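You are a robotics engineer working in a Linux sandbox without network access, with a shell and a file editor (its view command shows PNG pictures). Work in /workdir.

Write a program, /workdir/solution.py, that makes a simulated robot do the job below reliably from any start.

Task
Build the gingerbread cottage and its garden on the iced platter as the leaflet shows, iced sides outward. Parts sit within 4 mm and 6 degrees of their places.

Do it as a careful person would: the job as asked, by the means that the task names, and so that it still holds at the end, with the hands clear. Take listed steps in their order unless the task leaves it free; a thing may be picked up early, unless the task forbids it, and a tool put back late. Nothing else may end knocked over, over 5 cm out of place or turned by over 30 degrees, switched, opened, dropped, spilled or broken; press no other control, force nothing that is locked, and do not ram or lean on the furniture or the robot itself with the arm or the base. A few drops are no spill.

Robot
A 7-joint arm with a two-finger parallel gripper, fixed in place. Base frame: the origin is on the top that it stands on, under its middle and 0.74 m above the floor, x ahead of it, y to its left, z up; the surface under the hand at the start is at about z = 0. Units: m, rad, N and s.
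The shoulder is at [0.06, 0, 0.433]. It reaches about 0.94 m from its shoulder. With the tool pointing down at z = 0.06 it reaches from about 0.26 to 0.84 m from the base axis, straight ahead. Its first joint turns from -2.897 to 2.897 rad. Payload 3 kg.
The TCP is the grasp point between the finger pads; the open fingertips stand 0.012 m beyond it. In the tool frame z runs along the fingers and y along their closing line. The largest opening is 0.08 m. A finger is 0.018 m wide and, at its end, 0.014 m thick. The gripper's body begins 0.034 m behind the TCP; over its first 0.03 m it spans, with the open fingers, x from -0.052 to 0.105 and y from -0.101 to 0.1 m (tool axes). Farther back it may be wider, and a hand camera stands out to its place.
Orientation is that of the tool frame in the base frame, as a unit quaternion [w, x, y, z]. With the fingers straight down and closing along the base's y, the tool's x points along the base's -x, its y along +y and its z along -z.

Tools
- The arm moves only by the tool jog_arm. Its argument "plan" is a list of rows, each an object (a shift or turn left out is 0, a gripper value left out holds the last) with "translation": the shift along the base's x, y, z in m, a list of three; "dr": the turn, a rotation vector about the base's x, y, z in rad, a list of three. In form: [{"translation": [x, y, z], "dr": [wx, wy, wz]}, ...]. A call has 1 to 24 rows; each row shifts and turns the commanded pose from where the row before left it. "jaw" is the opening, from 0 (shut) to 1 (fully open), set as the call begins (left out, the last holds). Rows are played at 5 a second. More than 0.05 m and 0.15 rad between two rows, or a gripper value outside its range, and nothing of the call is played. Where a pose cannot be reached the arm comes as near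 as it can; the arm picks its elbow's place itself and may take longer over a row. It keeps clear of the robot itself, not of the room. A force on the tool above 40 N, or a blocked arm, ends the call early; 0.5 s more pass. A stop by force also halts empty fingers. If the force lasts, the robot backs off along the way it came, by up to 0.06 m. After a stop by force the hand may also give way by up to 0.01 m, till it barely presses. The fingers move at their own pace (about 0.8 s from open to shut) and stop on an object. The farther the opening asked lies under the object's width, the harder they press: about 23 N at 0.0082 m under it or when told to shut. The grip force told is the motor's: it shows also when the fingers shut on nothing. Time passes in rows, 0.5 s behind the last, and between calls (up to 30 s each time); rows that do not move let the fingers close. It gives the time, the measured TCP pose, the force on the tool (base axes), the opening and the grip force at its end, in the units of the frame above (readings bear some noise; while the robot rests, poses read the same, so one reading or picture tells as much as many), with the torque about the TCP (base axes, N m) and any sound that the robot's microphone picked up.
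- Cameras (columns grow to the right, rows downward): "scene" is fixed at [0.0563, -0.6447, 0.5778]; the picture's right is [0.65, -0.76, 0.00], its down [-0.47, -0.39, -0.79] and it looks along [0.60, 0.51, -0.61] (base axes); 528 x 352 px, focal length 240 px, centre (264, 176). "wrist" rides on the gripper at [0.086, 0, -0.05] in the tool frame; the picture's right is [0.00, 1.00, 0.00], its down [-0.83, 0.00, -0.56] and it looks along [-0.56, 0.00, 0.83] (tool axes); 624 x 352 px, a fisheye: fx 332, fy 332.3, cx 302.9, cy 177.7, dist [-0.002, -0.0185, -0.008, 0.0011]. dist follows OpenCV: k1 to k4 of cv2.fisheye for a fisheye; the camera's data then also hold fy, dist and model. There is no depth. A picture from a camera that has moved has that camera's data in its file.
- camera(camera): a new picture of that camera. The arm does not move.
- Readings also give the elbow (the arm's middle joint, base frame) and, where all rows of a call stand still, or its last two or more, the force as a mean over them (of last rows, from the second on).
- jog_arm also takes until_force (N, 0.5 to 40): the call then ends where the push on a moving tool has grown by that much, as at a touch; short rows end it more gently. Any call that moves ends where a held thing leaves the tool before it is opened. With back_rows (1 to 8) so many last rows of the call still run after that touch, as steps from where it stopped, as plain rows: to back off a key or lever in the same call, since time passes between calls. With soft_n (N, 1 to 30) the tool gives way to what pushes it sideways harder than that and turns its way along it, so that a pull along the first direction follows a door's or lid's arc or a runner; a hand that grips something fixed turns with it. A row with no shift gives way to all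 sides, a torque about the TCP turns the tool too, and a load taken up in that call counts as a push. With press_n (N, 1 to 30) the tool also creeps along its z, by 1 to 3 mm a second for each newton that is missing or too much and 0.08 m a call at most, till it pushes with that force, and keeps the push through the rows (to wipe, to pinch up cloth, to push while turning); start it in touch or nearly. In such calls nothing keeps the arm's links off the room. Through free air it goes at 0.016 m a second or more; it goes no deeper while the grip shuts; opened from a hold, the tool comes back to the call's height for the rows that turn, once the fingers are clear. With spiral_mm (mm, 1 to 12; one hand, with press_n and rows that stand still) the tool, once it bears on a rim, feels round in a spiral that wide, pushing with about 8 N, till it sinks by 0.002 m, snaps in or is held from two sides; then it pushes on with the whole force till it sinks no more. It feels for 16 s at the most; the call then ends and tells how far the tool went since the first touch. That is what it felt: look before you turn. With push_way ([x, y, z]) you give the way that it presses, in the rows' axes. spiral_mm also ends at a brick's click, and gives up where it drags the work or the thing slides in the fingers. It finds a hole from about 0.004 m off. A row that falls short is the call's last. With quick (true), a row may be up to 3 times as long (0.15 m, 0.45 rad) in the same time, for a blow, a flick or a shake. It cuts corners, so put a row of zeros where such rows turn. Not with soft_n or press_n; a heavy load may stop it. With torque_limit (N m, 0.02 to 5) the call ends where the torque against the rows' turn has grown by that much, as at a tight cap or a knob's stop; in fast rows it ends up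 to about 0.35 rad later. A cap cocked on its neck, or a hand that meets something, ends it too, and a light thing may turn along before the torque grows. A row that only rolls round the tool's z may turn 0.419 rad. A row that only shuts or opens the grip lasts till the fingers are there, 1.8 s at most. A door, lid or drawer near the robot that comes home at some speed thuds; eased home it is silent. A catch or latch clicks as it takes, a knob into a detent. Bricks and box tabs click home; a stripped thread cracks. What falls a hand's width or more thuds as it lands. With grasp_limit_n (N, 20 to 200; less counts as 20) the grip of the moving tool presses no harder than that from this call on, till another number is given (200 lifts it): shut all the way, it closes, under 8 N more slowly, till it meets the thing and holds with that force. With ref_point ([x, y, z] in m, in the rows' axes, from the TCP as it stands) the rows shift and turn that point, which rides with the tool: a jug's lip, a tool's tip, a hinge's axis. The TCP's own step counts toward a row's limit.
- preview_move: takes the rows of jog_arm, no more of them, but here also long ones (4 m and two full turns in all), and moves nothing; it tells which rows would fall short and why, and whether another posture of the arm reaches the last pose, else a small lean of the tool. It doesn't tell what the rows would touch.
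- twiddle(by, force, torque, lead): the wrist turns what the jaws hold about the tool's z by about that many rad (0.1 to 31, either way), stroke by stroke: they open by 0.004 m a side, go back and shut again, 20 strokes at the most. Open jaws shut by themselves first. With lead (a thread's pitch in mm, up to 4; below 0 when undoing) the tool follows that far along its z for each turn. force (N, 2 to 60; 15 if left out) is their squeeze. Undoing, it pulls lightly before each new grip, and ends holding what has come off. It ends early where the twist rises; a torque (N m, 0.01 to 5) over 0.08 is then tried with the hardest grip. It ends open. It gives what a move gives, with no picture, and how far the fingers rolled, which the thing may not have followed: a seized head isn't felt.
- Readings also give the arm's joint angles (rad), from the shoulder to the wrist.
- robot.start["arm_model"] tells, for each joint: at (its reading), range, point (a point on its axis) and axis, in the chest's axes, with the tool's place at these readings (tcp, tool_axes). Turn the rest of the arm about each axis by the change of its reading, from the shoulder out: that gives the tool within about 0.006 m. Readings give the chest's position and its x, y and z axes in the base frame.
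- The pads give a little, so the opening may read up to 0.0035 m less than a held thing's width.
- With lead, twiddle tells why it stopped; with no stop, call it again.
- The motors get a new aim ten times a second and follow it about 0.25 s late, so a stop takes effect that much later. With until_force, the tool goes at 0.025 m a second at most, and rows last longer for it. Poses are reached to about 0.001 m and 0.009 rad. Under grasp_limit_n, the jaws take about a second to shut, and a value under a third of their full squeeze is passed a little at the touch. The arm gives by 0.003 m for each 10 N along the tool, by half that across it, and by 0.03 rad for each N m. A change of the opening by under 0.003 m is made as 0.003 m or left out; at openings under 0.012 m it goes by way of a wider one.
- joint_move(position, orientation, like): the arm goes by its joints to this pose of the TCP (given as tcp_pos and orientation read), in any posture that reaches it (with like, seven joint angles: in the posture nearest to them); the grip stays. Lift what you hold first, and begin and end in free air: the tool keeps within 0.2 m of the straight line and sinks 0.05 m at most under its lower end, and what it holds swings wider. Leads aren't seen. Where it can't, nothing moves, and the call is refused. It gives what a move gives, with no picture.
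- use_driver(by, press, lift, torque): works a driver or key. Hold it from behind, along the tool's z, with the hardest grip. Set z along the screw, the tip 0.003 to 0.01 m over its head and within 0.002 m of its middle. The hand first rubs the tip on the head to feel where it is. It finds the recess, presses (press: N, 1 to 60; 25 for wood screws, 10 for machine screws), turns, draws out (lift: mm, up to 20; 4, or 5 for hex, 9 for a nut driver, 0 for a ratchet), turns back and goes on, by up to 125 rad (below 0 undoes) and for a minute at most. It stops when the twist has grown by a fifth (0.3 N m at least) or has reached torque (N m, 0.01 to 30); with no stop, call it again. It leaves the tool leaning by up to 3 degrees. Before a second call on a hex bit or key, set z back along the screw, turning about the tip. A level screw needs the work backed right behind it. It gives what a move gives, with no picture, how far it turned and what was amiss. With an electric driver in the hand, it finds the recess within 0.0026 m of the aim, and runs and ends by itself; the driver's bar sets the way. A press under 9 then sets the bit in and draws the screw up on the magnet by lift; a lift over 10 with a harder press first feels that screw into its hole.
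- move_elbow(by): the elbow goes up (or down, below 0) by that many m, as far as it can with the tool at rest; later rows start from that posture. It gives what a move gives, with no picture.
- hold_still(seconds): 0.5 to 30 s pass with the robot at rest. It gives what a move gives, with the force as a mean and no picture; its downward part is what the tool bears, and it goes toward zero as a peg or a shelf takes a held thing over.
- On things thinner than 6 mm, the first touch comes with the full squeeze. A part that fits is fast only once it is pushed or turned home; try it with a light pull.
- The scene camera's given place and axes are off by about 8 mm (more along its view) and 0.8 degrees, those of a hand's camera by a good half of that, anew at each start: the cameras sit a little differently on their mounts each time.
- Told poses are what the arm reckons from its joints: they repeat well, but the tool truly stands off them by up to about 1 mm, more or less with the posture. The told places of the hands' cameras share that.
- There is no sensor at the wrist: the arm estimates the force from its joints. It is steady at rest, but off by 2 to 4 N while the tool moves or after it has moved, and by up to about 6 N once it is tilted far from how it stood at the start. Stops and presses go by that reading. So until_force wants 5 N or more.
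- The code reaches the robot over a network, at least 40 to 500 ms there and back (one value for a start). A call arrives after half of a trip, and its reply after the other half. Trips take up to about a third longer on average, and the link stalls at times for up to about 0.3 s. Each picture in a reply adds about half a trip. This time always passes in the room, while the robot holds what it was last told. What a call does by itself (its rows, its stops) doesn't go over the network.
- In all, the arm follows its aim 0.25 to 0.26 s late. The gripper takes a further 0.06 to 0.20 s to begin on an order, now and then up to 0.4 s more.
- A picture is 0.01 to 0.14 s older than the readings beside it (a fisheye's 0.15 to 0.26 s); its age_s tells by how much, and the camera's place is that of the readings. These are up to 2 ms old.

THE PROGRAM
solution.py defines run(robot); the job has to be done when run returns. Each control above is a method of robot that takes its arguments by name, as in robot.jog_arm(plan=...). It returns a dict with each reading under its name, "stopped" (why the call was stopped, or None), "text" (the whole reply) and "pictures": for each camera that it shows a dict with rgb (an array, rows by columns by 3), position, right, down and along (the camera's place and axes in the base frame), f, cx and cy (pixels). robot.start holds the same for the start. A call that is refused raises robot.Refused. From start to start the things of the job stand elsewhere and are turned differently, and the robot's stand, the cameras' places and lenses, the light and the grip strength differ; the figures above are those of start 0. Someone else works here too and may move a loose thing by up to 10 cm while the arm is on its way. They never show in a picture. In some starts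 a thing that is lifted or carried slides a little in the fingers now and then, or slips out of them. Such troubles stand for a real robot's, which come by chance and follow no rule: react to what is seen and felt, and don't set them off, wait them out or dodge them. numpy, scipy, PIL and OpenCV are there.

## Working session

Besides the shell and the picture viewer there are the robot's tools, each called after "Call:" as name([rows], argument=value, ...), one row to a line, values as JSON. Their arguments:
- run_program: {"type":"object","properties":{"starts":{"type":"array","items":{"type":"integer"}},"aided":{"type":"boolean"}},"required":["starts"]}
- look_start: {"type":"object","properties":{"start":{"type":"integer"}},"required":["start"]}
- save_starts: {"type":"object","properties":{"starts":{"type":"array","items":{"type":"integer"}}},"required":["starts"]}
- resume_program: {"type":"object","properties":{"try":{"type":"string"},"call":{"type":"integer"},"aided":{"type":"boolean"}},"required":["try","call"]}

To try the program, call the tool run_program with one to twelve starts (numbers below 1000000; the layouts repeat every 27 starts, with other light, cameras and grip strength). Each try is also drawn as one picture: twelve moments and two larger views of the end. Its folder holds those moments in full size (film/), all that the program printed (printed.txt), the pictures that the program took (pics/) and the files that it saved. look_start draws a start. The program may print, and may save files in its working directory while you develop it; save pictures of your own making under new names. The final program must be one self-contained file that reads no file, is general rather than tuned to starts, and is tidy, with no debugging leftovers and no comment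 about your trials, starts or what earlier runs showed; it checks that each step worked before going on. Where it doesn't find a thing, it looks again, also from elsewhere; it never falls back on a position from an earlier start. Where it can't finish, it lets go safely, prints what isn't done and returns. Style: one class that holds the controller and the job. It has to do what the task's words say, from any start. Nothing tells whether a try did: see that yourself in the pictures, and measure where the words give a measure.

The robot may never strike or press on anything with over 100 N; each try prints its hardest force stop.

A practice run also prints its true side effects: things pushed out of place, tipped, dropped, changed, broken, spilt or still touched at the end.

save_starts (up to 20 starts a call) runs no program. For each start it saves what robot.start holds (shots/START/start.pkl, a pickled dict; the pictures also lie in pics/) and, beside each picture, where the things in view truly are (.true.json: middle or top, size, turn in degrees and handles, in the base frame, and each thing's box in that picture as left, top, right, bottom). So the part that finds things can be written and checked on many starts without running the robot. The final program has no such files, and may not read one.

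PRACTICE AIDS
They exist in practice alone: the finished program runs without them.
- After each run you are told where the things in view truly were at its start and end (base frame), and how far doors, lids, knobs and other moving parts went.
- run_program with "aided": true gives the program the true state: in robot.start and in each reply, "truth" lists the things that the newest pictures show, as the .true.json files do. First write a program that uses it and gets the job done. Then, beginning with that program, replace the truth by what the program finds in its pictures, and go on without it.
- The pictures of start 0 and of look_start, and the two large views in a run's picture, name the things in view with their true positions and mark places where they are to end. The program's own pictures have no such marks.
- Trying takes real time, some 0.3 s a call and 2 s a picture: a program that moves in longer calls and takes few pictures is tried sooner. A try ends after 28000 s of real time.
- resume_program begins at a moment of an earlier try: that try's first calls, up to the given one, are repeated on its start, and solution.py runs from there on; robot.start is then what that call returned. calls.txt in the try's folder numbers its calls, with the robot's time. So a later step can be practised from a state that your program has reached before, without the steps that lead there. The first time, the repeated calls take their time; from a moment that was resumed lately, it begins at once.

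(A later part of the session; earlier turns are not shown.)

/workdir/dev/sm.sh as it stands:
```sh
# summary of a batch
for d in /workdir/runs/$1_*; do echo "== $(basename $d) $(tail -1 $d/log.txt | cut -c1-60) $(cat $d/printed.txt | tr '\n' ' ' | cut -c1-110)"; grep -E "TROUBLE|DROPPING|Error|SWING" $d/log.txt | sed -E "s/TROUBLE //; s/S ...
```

```bash
cd /workdir; sh dev/sm.sh 042 | cut -c1-260 | head -80; wc -l src/*.py
```

```text
== 042_start300 [522 989] end 1173 
 lolli: 1 2
== 042_start302 [641 1228] end 1455 
 lolli: 2 4
== 042_start304 [651 1500] end 1622 
162 DROP;324 DROP; lolli: 1 2
== 042_start306 [589 1139] end 1345 
378 DROP; lolli: 1 2
== 042_start307 [513 1048] end 1256 Stopped: no grip takes the yellow lollipop to its place Not in place: yellow lollipop, pink lollipop 
410 DROP;482 fingers did not close on the yellow lollipop;512 Stuck('no grip takes the yellow lollipop to its place;512 Stuck('no grip takes the yellow lollipop to its place;512 Stuck('no grip takes the yellow lollipop to its place;512 Stuck('no grip takes the
== 042_start308 [564 1075] end 1302 
 lolli: 3 1
== 042_start310 [681 1420] end 1614 
155 wall does not go home;392 DROP; lolli: 2 1
== 042_start311 [579 1269] end 1444 
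 lolli: 1 3
== 042_start312 [248 515] end 712 Stopped: no grip takes the roof to its place Not in place: roof, candy stick, forked tree, arched tree, fence,
218 DROP;247 Stuck('no grip takes the roof to its place;247 Stuck('no grip takes the roof to its place;247 Stuck('no grip takes the roof to its place;247 Stuck('no grip takes the roof to its place; lolli: 0 0
== 042_start319 [576 1098] end 1345 
 lolli: 2 2
== 042_start321 [713 1427] end 1656 
147 wall does not go home; lolli: 1 1
   236 src/a_head.py
   184 src/b_cam.py
   127 src/c_kit.py
   155 src/c_search.py
   804 src/d_class.py
    76 src/e_dev.py
     4 src/e_run.py
    10 src/x0.py
    21 src/x1.py
    49 src/x10.py
    25 src/x11.py
    50 src/x12.py
    43 src/x2.py
    54 src/x3.py
    46 src/x4.py
     9 src/x5.py
    40 src/x6.py
    33 src/x7.py
    18 src/x8.py
    34 src/x9.py
    50 src/xx.py
  2068 total
```

```bash
cd /workdir; cat src/d_class.py
```

```text
# ---------------------------------------------------------------- the controller and the job

class Dropped(Exception):
    """The held part has left the fingers."""


class Stuck(Exception):
    """A move or a grip did not work out; the step may be tried again."""


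FIXED = np.zeros(6)
LOOSE = np.array([4, 4, 4, 0.07, 0.07, 0.07])
TRIES = 16  # actions that one step of the leaflet may take
PATIENCE = 4  # how often the same trouble may come up in one step
GRIPS = 4  # how many grips a lollipop bears
BACK = 45.0  # how far the hand draws back to be clear of a part
SAG = 16.0  # room kept under a carried part, in case it slides in the fingers
COMFORT = 520.0  # distance from the shoulder's axis at which the hand turns most freely


def slack_of(part, upright):
    return LOOSE * (1, 1, 0.02 if upright and KINDS[part.name].rack else 1, not upright, not upright, 1)


class CottageBuilder:
    def __init__(self, robot):
        self.robot = robot
        self.rng = np.random.default_rng(0)
        self.mount = np.eye(4)  # the hand camera's true pose in its told frame
        self.offset = np.zeros(3)  # from the tool's told place to where the camera's told place puts it
        self.arm_error = np.eye(4)  # takes the told pose of the tool to its true one, hereabouts
        self.platter = self.leaflet = self.held = self.board_colour = None
        self.furniture, self.racks, self.parts = [], [], []
        start, model = robot.start, robot.start["arm_model"]
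        chest = frame(*np.array(start["chest position"]) * 1000)
        chest[:3, :3] = np.array(start["chest axes"]).T
        self.home_joints, self.limits = np.array(model["at"]), np.array(model["range"])
        self.pivots = carry_points(chest, np.array(model["point"]) * 1000)
        self.axes = unit(np.array(model["axis"]) @ chest[:3, :3].T)
        self.crosses = np.array([np.cross(np.eye(3), axis) for axis in self.axes])
        self.home_tool = frame(*np.array(model["tcp"]) * 1000)
        self.home_tool[:3, :3] = np.array(model["tool_axes"]).T
        self.home_tool = chest @ self.home_tool
        self.note(start)
        self.camera_to_tool = inv(make_view(start["pictures"]["wrist"], self.mount).told) @ self.told

    # ------------------------------------------------------------ the arm's geometry

    def forward(self, joints):
        """The tool's pose, and a point on and the direction of each joint's axis."""
        angles = (joints - self.home_joints)[:, None, None]
        turns = np.eye(3) + np.sin(angles) * self.crosses + (1 - np.cos(angles)) * self.crosses @ self.crosses
        link, points, axes = np.eye(4), np.empty((7, 3)), np.empty((7, 3))
        for i in range(7):
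            points[i], axes[i] = link[:3, :3] @ self.pivots[i] + link[:3, 3], link[:3, :3] @ self.axes[i]
            link[:3, :3] = link[:3, :3] @ turns[i]
            link[:3, 3] = points[i] - link[:3, :3] @ self.pivots[i]
        return link @ self.home_tool, points, axes

    def inverse(self, pose, joints):
        """Joint angles near the given ones for a pose, and how far they keep from their limits (rad)."""
        low, high = self.limits.T
        for count in range(60):
            tool, points, axes = self.forward(joints)
            error = np.r_[(pose[:3, 3] - tool[:3, 3]) / 1000, 0.3 * cv2.Rodrigues(pose[:3, :3] @ tool[:3, :3].T)[0].ravel()]
            jacobian = np.r_[np.cross(axes, tool[:3, 3] - points).T / 1000, 0.3 * axes.T]
            pseudo = jacobian.T @ inv(jacobian @ jacobian.T + 1e-4 * np.eye(6))
            ease = -0.6 * ((2 * joints - low - high) / (high - low)) ** 7 - 0.1 * joints * (np.arange(7) == 2)
            step = pseudo @ error + (ease - pseudo @ jacobian @ ease) * (count < 50)
            if abs(step).max() < 1e-3:
                break
            joints = np.clip(joints + step * min(1, 0.4 / abs(step).max()), low, high)
        elbow_bend, elbow_swing = joints[3] - 0.47, 1 - abs(joints[2])
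        return joints, min((joints - low).min(), (high - joints).min(), elbow_bend, elbow_swing) if norm(error) < 1e-3 else -1

    def posture(self, pose):
        heading = np.arctan2(pose[1, 3], pose[0, 3] - self.pivots[0, 0])
        return max((self.inverse(pose, np.array([heading, 0.3, 0, 2, 0, 0.8, roll])) for roll in (-2.6, -0.8, 1)),
                   key=lambda found: found[1])

    def reachable(self, pose, spare=0.08):
        joints, margin = self.posture(pose)
        return margin > spare and self.arm_room(joints) > 5

    # ------------------------------------------------------------ keeping clear

    def scenery(self, without=None):
        return self.furniture + self.racks + [p for p in self.parts if p.found and p is not self.held and p is not without]

    def obstacles(self, without=None):
        return self.scenery(without) + ([self.leaflet] if self.leaflet else [])

    def room(self, tool, enough, opening=None, without=None, laden=False):
        """How far the hand at that pose (if laden, with what it holds) is from everything else, up to enough."""
        movers = [Record(shape=fingers(round(min(80, opening or self.opening))), pose=tool), Record(shape=PALM, pose=tool)]
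        if laden and self.held:
            movers += [Record(shape=self.held.shape, pose=shifted(tool @ self.held.in_hand, -UP * sag)) for sag in (0, SAG)]
        return clearance(movers, self.obstacles(without), enough)

    def arm_room(self, joints):
        points = self.forward(joints)[1]
        links = [Record(shape=ARM_LINK, pose=frame(*(points[5] + (points[3] - points[5]) * k))) for k in (0, 0.25, 0.5)]
        return clearance(links, self.obstacles(), 20)

    def route(self, start, goal, spin=0.0):
        """Poses from start to goal, turning by about spin, and no higher than it takes to clear everything."""
        swing = Rotation.from_rotvec(turn_between(start, goal))
        yaw = 2 * np.arctan2(*swing.as_quat()[2:])
        yaw += 2 * np.pi * np.round((spin - yaw) / (2 * np.pi))
        lean = (Rotation.from_rotvec(-yaw * UP) * swing).as_rotvec()
        count = int(max(1, np.ceil(max(norm(goal[:2, 3] - start[:2, 3]) / 15, abs(yaw) / 0.12, norm(lean) / 0.1))))
        margin = 12 if not self.held else 30 if self.held.slid else 9
        poses = []
        for share in np.linspace(0, 1, count + 1):
            pose = twist(np.r_[0, 0, 0, share * yaw * UP]) @ twist(np.r_[0, 0, 0, share * lean]) @ start
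            pose[:3, 3] = np.r_[(start + share * (goal - start))[:2, 3], min(start[2, 3], goal[2, 3])]
            while (room := self.room(pose, margin, laden=True)) < margin:
                pose[2, 3] += max(3, margin - room)
            poses.append(pose)
        heights = ndimage.maximum_filter1d([pose[2, 3] for pose in poses], 3)
        heights[0], heights[-1] = max(heights[0], start[2, 3]), max(heights[-1], goal[2, 3])
        heights = np.minimum(np.maximum.accumulate(heights), np.maximum.accumulate(heights[::-1])[::-1])
        for pose, height in zip(poses, heights):
            pose[2, 3] = height
        return poses + [goal]

    # ------------------------------------------------------------ moving

    def note(self, reply):
        self.aim = self.told = frame(*np.array(reply["tcp_pos"]) * 1000 + self.offset)
        self.told[:3, :3] = Rotation.from_quat(np.roll(reply["orientation"], -1)).as_matrix()
        self.joints, self.opening, self.squeeze = np.array(reply["joint angles"]), reply["opening"] * 1000, reply["gripper_force"]

    @property
    def tool(self):
        return self.arm_error @ self.told

    def grips(self, hold):
        return max(0.45 * hold.width, hold.width - 8) < self.opening < hold.width + 3.5 and self.squeeze > 0.8

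    def act(self, control, **arguments):
        """Runs a control of the robot; tells whether it ran to its end."""
        try:
            reply = control(**arguments)
        except self.robot.Refused as refusal:
            raise Stuck(str(refusal)) from refusal
        self.note(reply)
        if self.held and not self.grips(self.held.grip):
            part, self.held = self.held, None
            back = (part.taken_from - self.tool)[:3, 3]
            part.pose, part.found = shifted(self.tool @ part.in_hand, back * min(1, 55 / norm(back))), False
            raise Dropped("it slipped from the fingers")
        return not reply["stopped"]

    def follow(self, poses, step=40, **options):
        """Takes the tool through the poses at up to step mm a row; tells whether nothing stopped it."""
        rows, aim = [], self.aim
        for pose in poses:
            pose = inv(self.arm_error) @ pose
            move = motion(aim, pose)
            if abs(move).max() > 1e-6:
                count = int(np.ceil(max(norm(move[:3]) / step, norm(move[3:]) / min(0.14, step / 100))))
                rows += [{"translation": list(move[:3] / count / 1000), "dr": list(move[3:] / count)}] * count
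            aim = pose
        rows += [{}] * (1 if rows else 3)
        if not all(self.act(self.robot.jog_arm, plan=rows[i:i + 24], **options) for i in range(0, len(rows), 24)):
            return False
        distance, angle = gap(self.told, aim)
        if distance < 1.5 and angle < 0.8:  # the joints' own play is not worth chasing in full
            self.aim = twist(0.6 * motion(self.told, aim), self.told[:3, 3]) @ self.told
        return True

    def set_jaws(self, opening):
        if abs(min(opening, 80) - self.opening) > 3:
            self.follow([], jaw=min(1.0, opening / 80))

    def slide_to(self, goal, spin=0.0):
        self.follow(self.route(self.tool, goal, spin), 20 if self.held else 40)
        distance, angle = gap(self.tool, goal)
        return distance < 5 and angle < 3

    def perch(self, pose, joints, height):
        """A pose well above the given one that the same posture reaches, and its joint angles."""
        pose = shifted(pose, UP * max(0, height - pose[2, 3]))
        outward = pose[:2, 3] - self.pivots[0, :2]
        for radius in np.linspace(max(norm(outward), 330), COMFORT, 12):
            pose[:2, 3] = self.pivots[0, :2] + unit(outward) * radius
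            found, margin = self.inverse(pose, joints)
            if margin > 0.06:
                break
        return pose, found

    def hop(self, joints, splits=3):
        """Goes to these joint angles, in shorter moves where a long one is refused."""
        pose = self.forward(joints)[0]
        try:
            self.act(self.robot.joint_move, position=list(pose[:3, 3] / 1000), like=list(joints),
                     orientation=list(np.roll(Rotation.from_matrix(pose[:3, :3]).as_quat(), 1)))
        except Stuck:
            if not splits:
                raise
            self.hop((self.joints + joints) / 2, splits - 1)
            self.hop(joints, splits - 1)

    def swing_to(self, goal, joints):
        """Goes up, changes the arm's posture by its joints and comes down at the goal."""
        for count, height in product((2, 3, 5), range(230, 520, 55)):
            (start, first), (_, last) = self.perch(self.tool, self.joints, height), self.perch(goal, joints, height)
            stops = [self.perch(self.forward(angles)[0], angles, height)[1] for angles in np.linspace(first, last, count)[1:-1]] + [last]
            if all(self.room(self.forward(angles)[0], 35, laden=True) >= 35
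                   for leg in zip([first] + stops, stops) for angles in np.linspace(*leg, 13)):
                if gap(self.tool, start)[0] > 5:
                    self.slide_to(start)
                for stop in stops:
                    self.hop(stop)
                break
        return self.slide_to(goal)

    def joints_for(self, goal):
        """Joint angles for a pose: near the present ones, unless another posture has much more to spare."""
        (joints, margin), (near, near_margin) = self.posture(goal), self.inverse(goal, self.joints)
        return near if near_margin > min(0.25, margin - 0.05) else joints

    def travel(self, goal):
        """Takes the hand to a pose in free air."""
        joints = self.joints_for(goal)
        change = joints - self.joints
        if (self.held or abs(change).max() < 0.8) and self.slide_to(goal, change[0] + change[2] - change[6]):
            return
        if not self.swing_to(goal, joints):
            raise Stuck("the hand did not get to where it should")

    # ------------------------------------------------------------ looking

    def look(self):
        view = make_view(self.robot.camera(camera="wrist")["pictures"]["wrist"], self.mount)
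        view.fingers, view.hand, view.to_tool = fingers(round(self.opening)), self.told, inv(view.pose) @ self.told
        return view if self.board_colour is None else classify(view, self.board_colour)

    def look_from(self, eye, target):
        """A picture of target from eye, or from as near to it as the arm gets."""
        outward = eye[:2] - self.pivots[0, :2]
        for pull in np.linspace(0, 1, 9):
            at = eye + np.r_[unit(outward) * (COMFORT - norm(outward)), 60] * pull
            along, options = unit(target - at), []
            for heading in np.radians([0, 90, 180, 270]):
                right = unit(np.cross(self.platter.pose[:3, :2] @ [np.cos(heading), np.sin(heading)], along))
                camera = frame(*at)
                camera[:3, :3] = np.array([right, np.cross(along, right), along]).T
                tool = camera @ self.camera_to_tool
                if tool[2, 2] < -0.72 and self.room(tool, 25) >= 25 and self.reachable(tool, 0.2):
                    options.append(tool)
            if options:
                with suppress(Stuck):
                    self.travel(min(options, key=lambda tool: norm(self.joints_for(tool) - self.joints)))
                break
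        return self.look()

    def on_platter(self, *point):
        return carry_points(self.platter.pose, point)

    def find_platter(self):
        """Looks down from several places till the platter's beads show."""
        self.follow([shifted(self.tool, UP * max(0, 400 - self.tool[2, 3]))], jaw=0.3)
        for radius, heading in product((500, 380, 620), (10, 45, -25, 80, -60)):
            self.travel(frame(yaw=heading) @ frame(radius, 0, 420, pitch=205))
            view = self.look()
            score, pose = spot_platter(view)
            if score > 0.35:
                colour = board_colour_in(view, pose)
                found = sight_platter(classify(view, colour), pose)
                if found.share > 0.4 and found.matched > 150:
                    self.platter, self.board_colour = found, colour
                    return
        raise Stuck("the iced platter was not found")

    def calibrate(self):
        """Finds how the camera sits on the hand, and the platter's exact pose, from views all round it."""
        rough = self.platter.pose
        rough = frame(*rough[:2, 3], 0, np.degrees(np.arctan2(rough[1, 0], rough[0, 0])))
        self.furniture = [self.platter, Record(shape=shape([box((-120, 200), (-390, 390), (0, BOARD_TOP), BOARD, 8)]), pose=rough),
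< truncated lines 284-540 >
...o and away from the part at these spots with that grip; each spot keeps the answers."""
        tests = (lambda tool: self.has_room(part, tool, hold.width + 9),
                 lambda tool: self.reachable(tool) and self.reachable(tool @ frame(z=-BACK), 0.05))
        for (stage, test), spot in product(enumerate(tests), spots):
            if (hold, stage) not in spot.holds:
                spot.holds[hold, stage] = test(spot.pose @ hold.pose)
            if not spot.holds[hold, stage]:
                return False
        return True

    def transfer(self, part, start, holds, goals):
        """The best and most upright of the grips that takes a part from start to one of the goals, and that goal; or None."""
        options = [(hold.cost + round((start.pose[2] + goal.pose[2]) @ hold.pose[:, 2], 1), hold, goal) for hold in holds
                   if start.pose[2] @ hold.pose[:, 2] < -0.3 for goal in goals if goal.pose[2] @ hold.pose[:, 2] < -0.3]
        return next(((hold, goal) for _, hold, goal in sorted(options, key=lambda option: option[0])
                     if self.can_hold(part, hold, start, goal)), None)

    def goals(self, part, target):
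        turn = self.platter.pose[:3, :3]
        return [place(part.name, self.platter.pose @ target.pose @ frame(yaw=yaw), target.depth, turn @ target.way, target.above)
                for yaw in (0, 180)[:1 + KINDS[part.name].two_faced]]

    def rests(self, part):
        """The ways in which a part can stand in the free racks, or else lie where it was found."""
        if not KINDS[part.name].rack:
            yield place(part.name, part.home, 5)
        taken = [centre_of(p)[:2] for p in self.parts if p.found and p is not part]
        free = [rack for rack in self.racks if rack.shape is KINDS[part.name].rack
                and all(norm(spot - rack.pose[:2, 3]) > 30 for spot in taken)]
        yaws = range(0, 360, 30 if KINDS[part.name].rack is HOLDER else 180)
        for rack, roll, yaw in product(sorted(free, key=lambda rack: gap(rack.pose, part.pose)[0]), KINDS[part.name].rolls, yaws):
            corners = carry_points(frame(roll=roll), part.shape.corners)
            seat = frame(0, -(corners[:, 1].min() + corners[:, 1].max()) / 2, -corners[:, 2].min(), roll=roll)
            yield place(part.name, rack.pose @ frame(yaw=yaw) @ seat, rack.shape.high[2])

    def beds(self, part):
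        """Level spots on the board, the platter or empty racks where a part can lie flat, the nearer ones first."""
        eye = self.on_platter(0, 0, 1e4)
        rays = unit(self.on_platter(*product(range(-190, 205, 3), range(-460, 460, 3), [0])) - eye)
        depth, owner, _ = cast(eye, rays, self.obstacles(part))
        ground = eye + rays * depth[:, None] + np.outer(owner >= len(self.furniture + self.racks), 50 * UP)
        flat = frame(pitch=-90 * np.sign(part.pose[2, 0])) @ frame(*-part.shape.cloud.mean(0))
        spots = [self.platter.pose @ frame(*spot) for spot in product(range(-80, 161, 20), range(-330, 331, 30), [0], range(0, 360, 30))]
        compass = [[1, 1, 0, -1, -1, -1, 0, 1], [0, 1, 1, 1, 0, -1, -1, -1]]
        for spot in sorted(spots, key=lambda spot: norm(spot[:3, 3] - centre_of(part)) + self.rng.uniform(0, 150)):
            near = ground[(abs(ground[:, :2] - spot[:2, 3]) < part.shape.radius).all(1)]
            under = near[depth_inside(part.shape.solids, carry_points(inv(spot @ flat), near) * (0, 1, 1)) > -3]
            top = under[:, 2].max()
            if top < 40 and ((under[under[:, 2] > top - 2.5, :2] - spot[:2, 3]) @ compass).max(0).min() > 10:
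                yield place(part.name, shifted(spot @ flat, UP * (top + 4 - spot[2, 3])), 3)

    def to_bed(self, part, here, holds, ends):
        """A grip across the rim, and a clear spot to lay the part on from which a leaning grip raises it to one of the ends."""
        across = list(islice((hold for hold in holds if not hold.by_faces and self.can_hold(part, hold, here)), 30))
        side = np.sign(part.pose[2, 0])
        raising = list(islice((hold for hold in grips_of(part.name) if across and -0.85 < side * hold.pose[0, 2] < -0.5
                               and (side * carry_points(hold.pose, PALM.corners)[:, 0]).min() > -2
                               and any(self.can_hold(part, hold, end) for end in ends)), 3))
        for bed in self.beds(part) if raising else ():
            around = [place(part.name, shifted(bed.pose, off), 0) for off in product((3, -3), (3, -3), [0])]
            if any(self.can_hold(part, hold, *around) for hold in raising) and (found := self.transfer(part, here, across, [bed])):
                return found

    def plan(self, part, goals):
        """A grip and where to take the part with it: to a goal, or else to a rack or a clear spot for a better grip."""
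        here, grips = place(part.name, part.pose, 0), grips_of(part.name)
        if found := self.transfer(part, here, [hold for hold in KINDS[part.name].grips if hold not in part.missed], goals):
            return found
        holds = [hold for hold in grips if hold not in part.missed and self.has_room(part, part.pose @ hold.pose, hold.width + 9)]
        firm = [hold for hold in grips if hold.by_faces and hold.cost < 2]
        ends, passed, rests = goals, [], list(self.rests(part))
        while holds and ends:
            if found := self.transfer(part, here, holds, ends) or passed and self.to_bed(part, here, holds, passed + ends):
                return found
            passed += ends
            ends = [rest for rest in rests if rest not in passed and self.transfer(part, rest, firm, ends)]
        raise Stuck(f"no grip takes the {part.name} to its place")

    def pick(self, part, hold):
        tool = part.pose @ hold.pose
        self.set_jaws(hold.width + next((extra for extra in (18, 12) if self.has_room(part, tool, hold.width + extra)), 9))
        self.travel(tool @ frame(z=-BACK))
        self.follow([tool], 5, until_force=10)
        if gap(self.tool, tool)[0] < 3:
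            self.follow([], jaw=0, grasp_limit_n=20)
        part.views = []
        if not self.grips(hold):
            self.let_go(part, hold)
            part.found, part.place = False, None
            raise Stuck(f"the fingers did not close on the {part.name}")
        off = inv(self.tool) @ part.pose @ hold.pose
        part.in_hand = frame(off[0, 3], 0, off[2, 3], pitch=np.degrees(np.arctan2(off[0, 2], off[2, 2]))) @ inv(hold.pose)
        part.grip, part.place, part.taken_from, part.slid, self.held = hold, None, part.pose, False, part
        part.gripped += 1
        if self.hole_of(part) is not None:
            self.follow([shifted(self.tool, part.pose[:3, 2] * 18)], 3)
        lift = 6
        while lift < 100 and clearance([Record(shape=part.shape, pose=shifted(part.pose, UP * lift))], self.obstacles(), 5) < 5:
            lift += 2
        self.follow([shifted(tool, UP * lift)], 5)

    def let_go(self, part, hold):
        """Opens as far as there is room, so that the fingers do not drag the part, and draws back."""
        self.held = None
        openings = [min(80, hold.width + extra) for extra in ((26, 20, 14, 8) if KINDS[part.name].rack is HOLDER else (8,))]
        self.follow([], jaw=next((wide for wide in openings if self.room(self.tool, 2, wide, part) > 1), openings[-1]) / 80)
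        self.follow([self.tool @ frame(z=-BACK)], 8)

    def put(self, part, goal):
        """Lowers the held part into the goal, feeling for the way in where it catches, and lets go of it."""
        landing = goal.pose @ frame(*goal.above)
        across = landing[:3, 0]
        first, second = (np.cross(goal.way, across), across)[::1 if part.grip.by_faces else -1]
        first = landing[:3, 1] if goal.above.any() else first
        nudges = [first * k for k in (0, 1.2, -1.2, 2.4, -2.4)] + [second * k for k in (1.2, -1.2)]

        def tool(height, nudge=0.0):
            return shifted(landing, goal.way * height + nudge) @ inv(part.in_hand)

        height = goal.depth + SAG + 8
        self.travel(tool(height))
        for count, nudge in enumerate(nudges):
            if count < 2:
                self.register([self.look()])
            self.follow([tool(height, nudge)], 5)
            if height < 15 or self.follow([tool(10, nudge)], 3, until_force=10):
                self.follow([tool(0, nudge)], 2, until_force=10)
            height = (self.tool - tool(0))[:3, 3] @ goal.way
            if height < (2.5 if goal.depth < 12 else 7):
                return self.settle(part, goal)
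            part.slid = height > goal.depth + 3
            if part.slid:
                break
            height += 4
            self.follow([tool(height, nudge)], 2)
        self.follow([shifted(self.tool, goal.way * max(0, goal.depth + SAG + 8 - height))], 4)
        raise Stuck(f"the {part.name} slid in the fingers" if part.slid else f"the {part.name} does not go home")

    def settle(self, part, goal):
        """Lets go of a part that has got to its goal."""
        if goal.above.any():
            self.follow([goal.pose @ inv(part.in_hand)], 1, until_force=6)
        part.pose = self.tool @ part.in_hand
        if self.hole_of(part) is not None:
            self.balance(part, shifted(goal.pose @ inv(part.in_hand), UP * max(0, (part.pose - goal.pose)[2, 3] - 1)))
        self.let_go(part, part.grip)

    def balance(self, part, seat):
        """Presses a lollipop on the floor of its hole and eases the grip, so that it stays upright.

        One that leaned when it was taken is first trued against the hole's wall, and left standing there.
        """
        aside = part.pose[:3, 1] * 1.6 * (part.taken_from[2, 2] < 0.999)
        if aside.any():
            self.follow([shifted(seat, 2 * UP - 1.6 * aside)], 1)
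            self.follow([shifted(seat, 2 * UP + aside)], 1)
        self.follow([shifted(seat, aside - 1.2 * UP)], 1)
        self.held = None
        self.follow([], jaw=(self.opening + 2.8) / 80)
        self.follow([])

    def put_back(self, part):
        """Sets the held part down in its rack, or where it was taken from if the hand does not get there so."""
        homes = sorted((part.home, part.home @ frame(yaw=180)), key=lambda pose: gap(pose, part.taken_from)[1])
        home = next((pose for pose in homes if self.can_hold(part, part.grip, place(part.name, pose, 0))), part.taken_from)
        self.travel(shifted(home, UP * 55) @ inv(part.in_hand))
        self.follow([home @ inv(part.in_hand)], 2, until_force=10)
        part.pose, part.found = home, not part.slid
        self.let_go(part, part.grip)

    # ------------------------------------------------------------ the job

    def nearest_goal(self, part, target):
        return min(self.goals(part, target), key=lambda goal: gap(part.pose, goal.pose)[1])

    def sits(self, part, target):
        distance, angle = gap(part.pose, self.nearest_goal(part, target).pose, part.shape.centre)
        return distance < 3 and angle < 4.5

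    def in_the_way(self, part, target):
        """The uppermost other part that bars the way to one of the leaflet's places, if any."""
        goal = self.goals(part, target)[0]
        path = [Record(shape=part.shape, pose=shifted(goal.pose, goal.way * height)) for height in (6, 20, 45)]
        barring = [other for other in self.parts if other is not part and clearance(path, [other], 0) < -2.5]
        return max(barring, key=lambda other: centre_of(other)[2], default=None)

    def move(self, part, goals):
        hold, goal = self.plan(part, goals)
        planned = part.pose
        self.measure(part, hold)
        if gap(planned @ hold.pose, part.pose @ hold.pose)[0] > 5:
            raise Stuck(f"the {part.name} has shifted")
        part.missed.append(hold)
        self.pick(part, hold)
        self.put(part, goal)
        part.missed = []

    def advance(self, target):
        """Does the next thing that one of the leaflet's steps needs, and looks at what came of it."""
        if self.held:
            self.put_back(self.held)
            self.review(self.views_round(0, 0))
            return
        for part in self.parts:
            if not part.found:
                self.find_again(part)
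                return
        spot = self.on_platter(*target.pose[:3, 3])
        part = min((p for p in self.parts if p.name == target.name and not p.place),
                   key=lambda p: (norm(p.pose[:3, 3] - spot) > 30, gap(p.pose, p.home)[0] < 10, norm(centre_of(p)[:2])))
        if not self.sits(part, target):
            if other := self.in_the_way(part, target):
                self.move(other, list(self.rests(other)))
                self.inspect(other)
                return
            self.move(part, self.goals(part, target))
        part.place = target if self.sits(part, target) else None
        self.inspect(part)

    def open_steps(self):
        return [target for target in LEAFLET if not any(part.place is target for part in self.parts)]

    def next_steps(self):
        """The open steps, but for a lollipop that leans in its gumdrop and would break if it were gripped yet again."""
        spared = [part.name for part in self.parts if part.found and part is not self.held and part.gripped >= GRIPS
                  and (floor := self.hole_of(part)) is not None and floor[2] > PLATTER_TOP - 5]
        return [target for target in self.open_steps() if target.name not in spared]

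    def check_all(self):
        self.set_jaws(25)
        self.review(self.views_round(0, 0))
        for part in self.parts:
            if part.place and self.hole_of(part) is not None:
                self.inspect(part)

    def assemble(self):
        """Works through the leaflet's steps, always at the first one that is open, and checks the whole at the end."""
        tries, troubles = Counter(), Counter()
        while steps := self.next_steps():
            tries[steps[0]] += 1
            if tries[steps[0]] > TRIES:
                raise Stuck(f"the {steps[0].name} does not stay at its place")
            try:
                self.advance(steps[0])
                if not self.next_steps():
                    self.check_all()
            except (Dropped, Stuck) as trouble:
                troubles[steps[0], str(trouble)] += 1
                if troubles[steps[0], str(trouble)] == PATIENCE:
                    raise Stuck(str(trouble)) from trouble

    def build(self):
        try:
            self.find_platter()
            self.survey(self.calibrate())
            self.assemble()
        except Stuck as trouble:
            print("Stopped:", trouble)
        with suppress(Dropped, Stuck):
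            if self.held:
                self.put_back(self.held)
        with suppress(Dropped, Stuck):
            self.follow([shifted(self.tool, UP * max(0, 260 - self.tool[2, 3]))], 10)
        if self.open_steps():
            print("Not in place:", ", ".join(target.name for target in self.open_steps()))
```

```bash
cd /workdir; sed -n 283,541p src/d_class.py
```

```text
        self.furniture = [self.platter, Record(shape=shape([box((-120, 200), (-390, 390), (0, BOARD_TOP), BOARD, 8)]), pose=rough),
                          Record(shape=shape([box((-600, 210), (-600, 600), (-40, 0), OTHER, 50)]), pose=rough)]
        self.leaflet = Record(shape=LEAFLET_ROOM, pose=rough)
        beads, sightings, views = BEADS[::7], [], []
        for heading, lean, distance in ((0, 15, 270), (-90, 40, 220), (90, 40, 220), (180, 15, 220), (180, 45, 230)):
            tools = [rough @ frame(10, 0, PLATTER_TOP, heading) @ frame(pitch=less - lean) @ frame(z=distance, yaw=90, roll=180)
                     @ self.camera_to_tool for less in (0, 12, 24)]
            with suppress(Stuck, StopIteration):
                self.travel(next(filter(self.reachable, tools)))
            view = self.look()
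            seen = max((sight_platter(view, guess) for guess in (rough, spot_platter(view)[1])), key=lambda seen: seen.share)
            if seen.share > 0.55:
                views.append(view)
                sightings.append(carry_points(inv(view.told) @ seen.pose, beads))
        if len(views) < 3:
            raise Stuck("the platter was not seen well enough")

        def misfit(x):
            where = carry_points(rough @ twist(x[6:]), beads)
            return np.concatenate([(carry_points(view.told @ twist(x[:6]), seen) - where).ravel() / 2.5
                                   for view, seen in zip(views, sightings)]
                                  + [x / [5, 5, 5, 0.01, 0.01, 0.01, 50, 50, 0.5, 0.002, 0.002, 1]])

        x = least_squares(misfit, np.zeros(12), x_scale=np.repeat([1, 0.005, 1, 0.005], 3)).x
        self.mount = twist(x[:6])
        for body in self.furniture:
            body.pose = rough @ twist(x[6:])
        rows = np.concatenate([np.c_[view.hand[:3, :3], np.eye(3)] for view in views] + [0.3 * np.eye(6)[3:]])
        apart = np.concatenate([(view.told - view.hand)[:3, 3] for view in views] + [np.zeros(3)])
        self.offset = np.linalg.lstsq(rows, apart, rcond=None)[0][3:]
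        self.aim = self.told = shifted(self.told, self.offset)
        for view in views:
            view.pose = view.told @ self.mount
            view.to_tool = inv(view.pose) @ shifted(view.hand, self.offset)
        self.board_colour = board_colour_in(views[0], self.platter.pose)
        return [classify(view, self.board_colour) for view in views]

    def views_round(self, x, y, turn=0):
        """Pictures of a spot (in the platter's frame) from above and from four sides."""
        target = self.on_platter(x, y, 30)
        eyes = [frame(x, y, 0, turn) @ [dx, dy, z, 1] for dx, dy, z in
                ((-150, -60, 310), (-40, 130, 300), (0, 0, 340), (50, -130, 300), (160, 50, 280))]
        return [self.look_from(self.on_platter(*eye[:3]), target) for eye in eyes]

    def best_match(self, candidates, views, upright):
        """Fits (part, pose) candidates to the views; gives the part that matches best its pose, and returns it."""
        fits = []
        for part, part.pose in candidates:
            rack = [Record(shape=KINDS[part.name].rack, pose=part.pose)] if upright and KINDS[part.name].rack else []
            fit(views, [(part, slack_of(part, upright))], self.scenery(part) + rack, (8, 6, 4, 3, 2), (0, 0))
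            sunk = -clearance([part], self.scenery(part), 0)
            fits.append((part.matched * part.share * (1 - ramp(sunk, 2, 12)), part, part.matched, part.share, part.pose))
        _, part, part.matched, part.share, part.pose = max(fits, key=lambda found: found[0])
        return part

    def recognise(self, views, upright):
        """Gives the parts that are not yet found the poses in which the views show them."""
        corner, size = (frame(-125, -395), (330, 790, 145)) if upright else (frame(-230, -500), (460, 1000, 180))
        hull = carve(views, self.scenery(), self.leaflet, self.platter.pose @ corner, size)
        for body in self.scenery()[len(self.furniture):]:
            erase(hull, body, 3)
        tried, guesses, fresh = {name: [] for name in KINDS}, {}, []
        while kinds := {part.name: part for part in self.parts if not part.found and len(tried[part.name]) < 7}:
            guesses = {name: guesses.get(name) or seek(name, hull, upright, self.rng, tried[name]) for name in kinds}
            name = max(kinds, key=lambda n: (guesses[n][0] - 0.2) * KINDS[n].shape.radius ** 0.5)
            best, pose = guesses.pop(name)
            if best < 0.25:
                break
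            poses = [pose]
            while len(poses) < (2 if upright else 6) and (
                    rival := seek(name, hull, upright, self.rng, tried[name] + poses))[0] > 0.7 * best:
                poses.append(rival[1])
            alike = [part for part in kinds.values() if KINDS[part.name].rack is KINDS[name].rack and upright] or [kinds[name]]
            last = [] if upright or kinds[name].pose is None else [kinds[name].pose]
            part = self.best_match(product(alike, poses + last), views, upright)
            part.found = part.share > 0.33 and part.matched > 60
            if part.found:
                fresh.append(part)
                erase(hull, part, 9)
                guesses = {name: (score, pose) for name, (score, pose) in guesses.items() if pose is not None
                           and norm(carry_points(pose, KINDS[name].shape.centre) - centre_of(part)) > 70}
            else:
                tried[name] += poses + [pose]
        return self.confirm(fresh, views, upright)

    def confirm(self, fresh, views, upright):
        """Adjusts the views and freshly found parts to each other; keeps those that then match, each the right way round."""
        racks = {part: Record(shape=KINDS[part.name].rack, pose=part.pose) for part in fresh if upright and KINDS[part.name].rack}
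        known = [self.platter] + [part for part in self.parts if part.found and part not in fresh]
        fit(views, [(body, FIXED) for body in known] + [(part, slack_of(part, upright)) for part in fresh],
            self.furniture[1:] + self.racks + list(racks.values()), drift=(1.0, 0.003))
        for part in fresh:
            part.found, part.views = (part.share > 0.42, []) if upright else (part.share > 0.5, list(views))
            if part.found and part in racks:
                racks[part].pose = part.pose
                self.racks.append(racks[part])
        fresh = [part for part in fresh if part.found]
        for first, second in combinations(fresh, 2):
            if {first.name, second.name} in LOOK_ALIKES:
                self.tell_apart(first, second, views)
        for part in fresh:
            if part.name == "candy stick":
                part.pose = rolled_upright(part)
            if not KINDS[part.name].two_faced and iced_side(part, views, self.scenery()) < 0:
                part.pose = part.pose @ frame(yaw=180)
            if part.home is None:
                part.home = part.pose
        return fresh

    def tell_apart(self, first, second, views):
        """Lets two parts of like outline change places if the ground shows through them so."""
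        vote = 0
        for view, sign in product(views, (1, -1)):
            shown = render(view, self.scenery() + [hand_in(view)])[2]
            first.pose, second.pose = second.pose, first.pose
            open_here = np.isin(shown, (BOARD, WALNUT, OTHER)) & (render(view, self.scenery() + [hand_in(view)])[2] == DOUGH)
            covered = np.where(shown == BOARD, view.like[BOARD][::2, ::2], view.like[DOUGH][::2, ::2]) - 0.5
            vote += sign * covered[open_here].sum()
        if vote > 0:
            first.pose, second.pose = second.pose, first.pose

    def survey(self, views):
        """Finds every part of the kit on the board."""
        self.parts = [Record(name=name, shape=sort.shape, pose=None, found=False, place=None, home=None, gripped=0, views=[], missed=[])
                      for name, sort in KINDS.items() for _ in range(sort.count)]
        for turn in (0, 90):
            views = views + self.views_round(40, 280, turn) + self.views_round(40, -280, turn)
            for upright in (True, True, False)[:3 if turn else 2]:
                self.recognise(views, upright)
                if all(part.found for part in self.parts):
                    return

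    def track_platter(self, views):
        """Follows the platter, with what stands on it, where it has been pushed."""
        views = [view for view in views if norm((view.pose - self.platter.pose)[:2, 3]) < 200]
        if len(views) < 3:
            return
        for pose in chain([self.platter.pose], (spot_platter(view)[1] for view in views)):
            seen = Record(shape=self.platter.shape, pose=pose)
            fit(views, [(seen, [8, 8, 0, 0, 0, 0.03])], self.scenery()[1:], (12, 8, 5, 3, 2), (0, 0))
            if seen.share > 0.45 or seen.expected < 400:
                break
        if seen.share > 0.45 and seen.matched > 400 and max(gap(seen.pose, self.platter.pose, bead)[0] for bead in BEADS) > 2:
            push = seen.pose @ inv(self.platter.pose)
            for body in [self.platter] + [part for part in self.parts if part.place]:
                body.pose = push @ body.pose

    def review(self, views):
        """Holds all known parts against the views, and looks closer at those that do not match."""
        self.track_platter(views)
        known = [part for part in self.parts if part.found]
        fit(views, [(body, FIXED) for body in [self.platter] + known], self.furniture[1:] + self.racks, (5, 3, 2))
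        for part in [part for part in known if part.expected > 100 and part.share < 0.3]:
            with suppress(Stuck):
                self.inspect(part)

    def spot_of(self, part):
        return carry_points(inv(self.platter.pose), centre_of(part))[:2]

    def find_again(self, part):
        """Searches for a part round where it was last, and then all over the board."""
        self.follow([shifted(self.tool, UP * max(0, 200 - self.tool[2, 3]))], 10)
        self.set_jaws(25)
        last = np.zeros(2) if part.pose is None else self.spot_of(part)
        turn = self.rng.uniform(0, 90)
        for spot in sorted([last, (40, 0), (40, 280), (40, -280), (-150, 0)], key=lambda spot: norm(last - spot)):
            views = self.views_round(*spot, turn)
            self.review(views)
            if fresh := self.recognise(views, False):
                views += self.views_round(*self.spot_of(fresh[0]), turn + 90)
                for glimpsed in fresh:
                    glimpsed.found = False
                self.recognise(views, False)
            if part.found:
                return
        raise Stuck(f"the {part.name} was not found")

    def register(self, views, part=None):
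        """Learns the arm's error hereabouts from the platter and what stands on it; with part, measures that too."""
        anchors = [self.platter] + [p for p in self.parts if p.place and p is not part]
        others = [body for body in self.scenery(part) if not any(body is anchor for anchor in anchors)]
        if self.held:
            others.append(Record(shape=self.held.shape, pose=self.told @ self.held.in_hand))
        fit(views, [(body, FIXED) for body in anchors] + ([(part, LOOSE)] if part else []), others,
            (12, 8, 5, 3, 2, 2) if part else (6, 4, 3, 2))
        self.arm_error = views[-1].pose @ inv(views[-1].told @ self.mount)

    def locate(self, part, views):
        """Fits a part's pose to new views and to those taken since it was last touched.

        One that was set at its place is only taken to have left it if another pose matches clearly better.
        """
        before = part.pose
        for other in self.parts:
            other.views = other.views + views if other is part else []
        self.register(part.views, part)
        if part.share < 0.7:
            guesses = [frame(z=7, pitch=pitch, roll=roll) @ frame(z=-7) for pitch, roll in product((-19, -10, 0, 10, 19), (-11, 0, 11))]
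            guesses += [frame(y=y) for y in (-18, -9, 9, 18)]
            self.best_match(product([part], [part.pose] + [before @ guess for guess in guesses]), part.views, False)
            self.register(part.views, part)
        stayed = Record(shape=part.shape, pose=before)
        for body in (stayed, part):
            fit(views, [(body, FIXED)], self.scenery(part), ())
        if part.place and part.matched * part.share <= 1.6 * stayed.matched * stayed.share and stayed.share > 0.22:
            part.pose = before
        elif part.share < (0.37 if part.pose[2, 2] > 0.9 else 0.5):
            part.pose, part.found, part.place, part.views = before, False, None, []
            raise Stuck(f"the {part.name} is not where it was")
        elif self.hole_of(part) is not None:
            self.true_up(part)
        if part.place and not self.sits(part, part.place):
            part.place = None

    def hole_of(self, part):
        """The middle of the floor of the hole that a lollipop stands in, or None."""
        floors = [self.on_platter(*spot, PLATTER_TOP) for spot in GUMDROPS] + [r.pose[:3, 3] for r in self.racks if r.shape is HOLDER]
        if KINDS[part.name].rack is HOLDER and part.pose[2, 2] > 0.9:
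            return next((floor for floor in floors if norm(floor - part.pose[:3, 3]) < 6), None)

    def true_up(self, part):
        """Sharpens a lollipop's pose: it balances plumb till it is touched, and then rests against its hole's rim."""
        floor, head = self.hole_of(part), carry_points(part.pose, HEAD * UP)
        off = (head - floor) * (1, 1, 0)
        plumb = not part.gripped and part.pose[2, 2] > np.cos(np.radians(4.5))
        axis = UP if plumb else unit(head - floor - RIM * UP - unit(off) * min(norm(off), PLAY))
        part.pose = twist(np.r_[0, 0, 0, np.cross(part.pose[:3, 2], axis)], head) @ part.pose
        part.pose[2, 3] = floor[2]

    def inspect(self, part):
        """Measures a part's pose from above."""
        face, foot = part.pose[:3, 0] * (1 if part.pose[2, 0] > -0.3 else -1), part.pose[:3, 1]
        eyes = [centre_of(part) + 185 * unit(UP + out * face + along * foot) for out, along in ((0.45, -0.45), (0.45, 0.45), (-0.3, 0))]
        part.views = []
        self.locate(part, [self.look_from(eye, centre_of(part)) for eye in eyes])

    def measure(self, part, hold):
        """Measures a part's pose from both sides of where the hand takes it."""
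        views = []
        for side in sorted((-55, 55), key=lambda y: gap(self.tool, part.pose @ hold.pose @ frame(y=y))[0]):
            for back, rise in ((55, 0), (55, 30), (80, 40), (60, 80), (100, 80)):
                pose = shifted(part.pose @ hold.pose @ frame(y=side, z=-back), UP * rise)
                if self.room(pose, 12) >= 12 and self.reachable(pose):
                    self.travel(pose)
                    views.append(self.look())
                    break
            else:
                views.append(self.look_from(centre_of(part) + 200 * UP + side * (part.pose @ hold.pose)[:3, 1], centre_of(part)))
        self.locate(part, views)

    # ------------------------------------------------------------ picking and placing

    def has_room(self, part, tool, opening):
        return (tool[2, 2] < -0.3 and self.room(tool, 1, opening, part) > -0.5
                and all(self.room(tool @ frame(z=-back), 2, opening, part) > 0.5 for back in (15, 30, BACK)))

    def can_hold(self, part, hold, *spots):
        """Whether the hand gets to and away from the part at these spots with that grip; each spot keeps the answers."""
        tests = (lambda tool: self.has_room(part, tool, hold.width + 9),
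```

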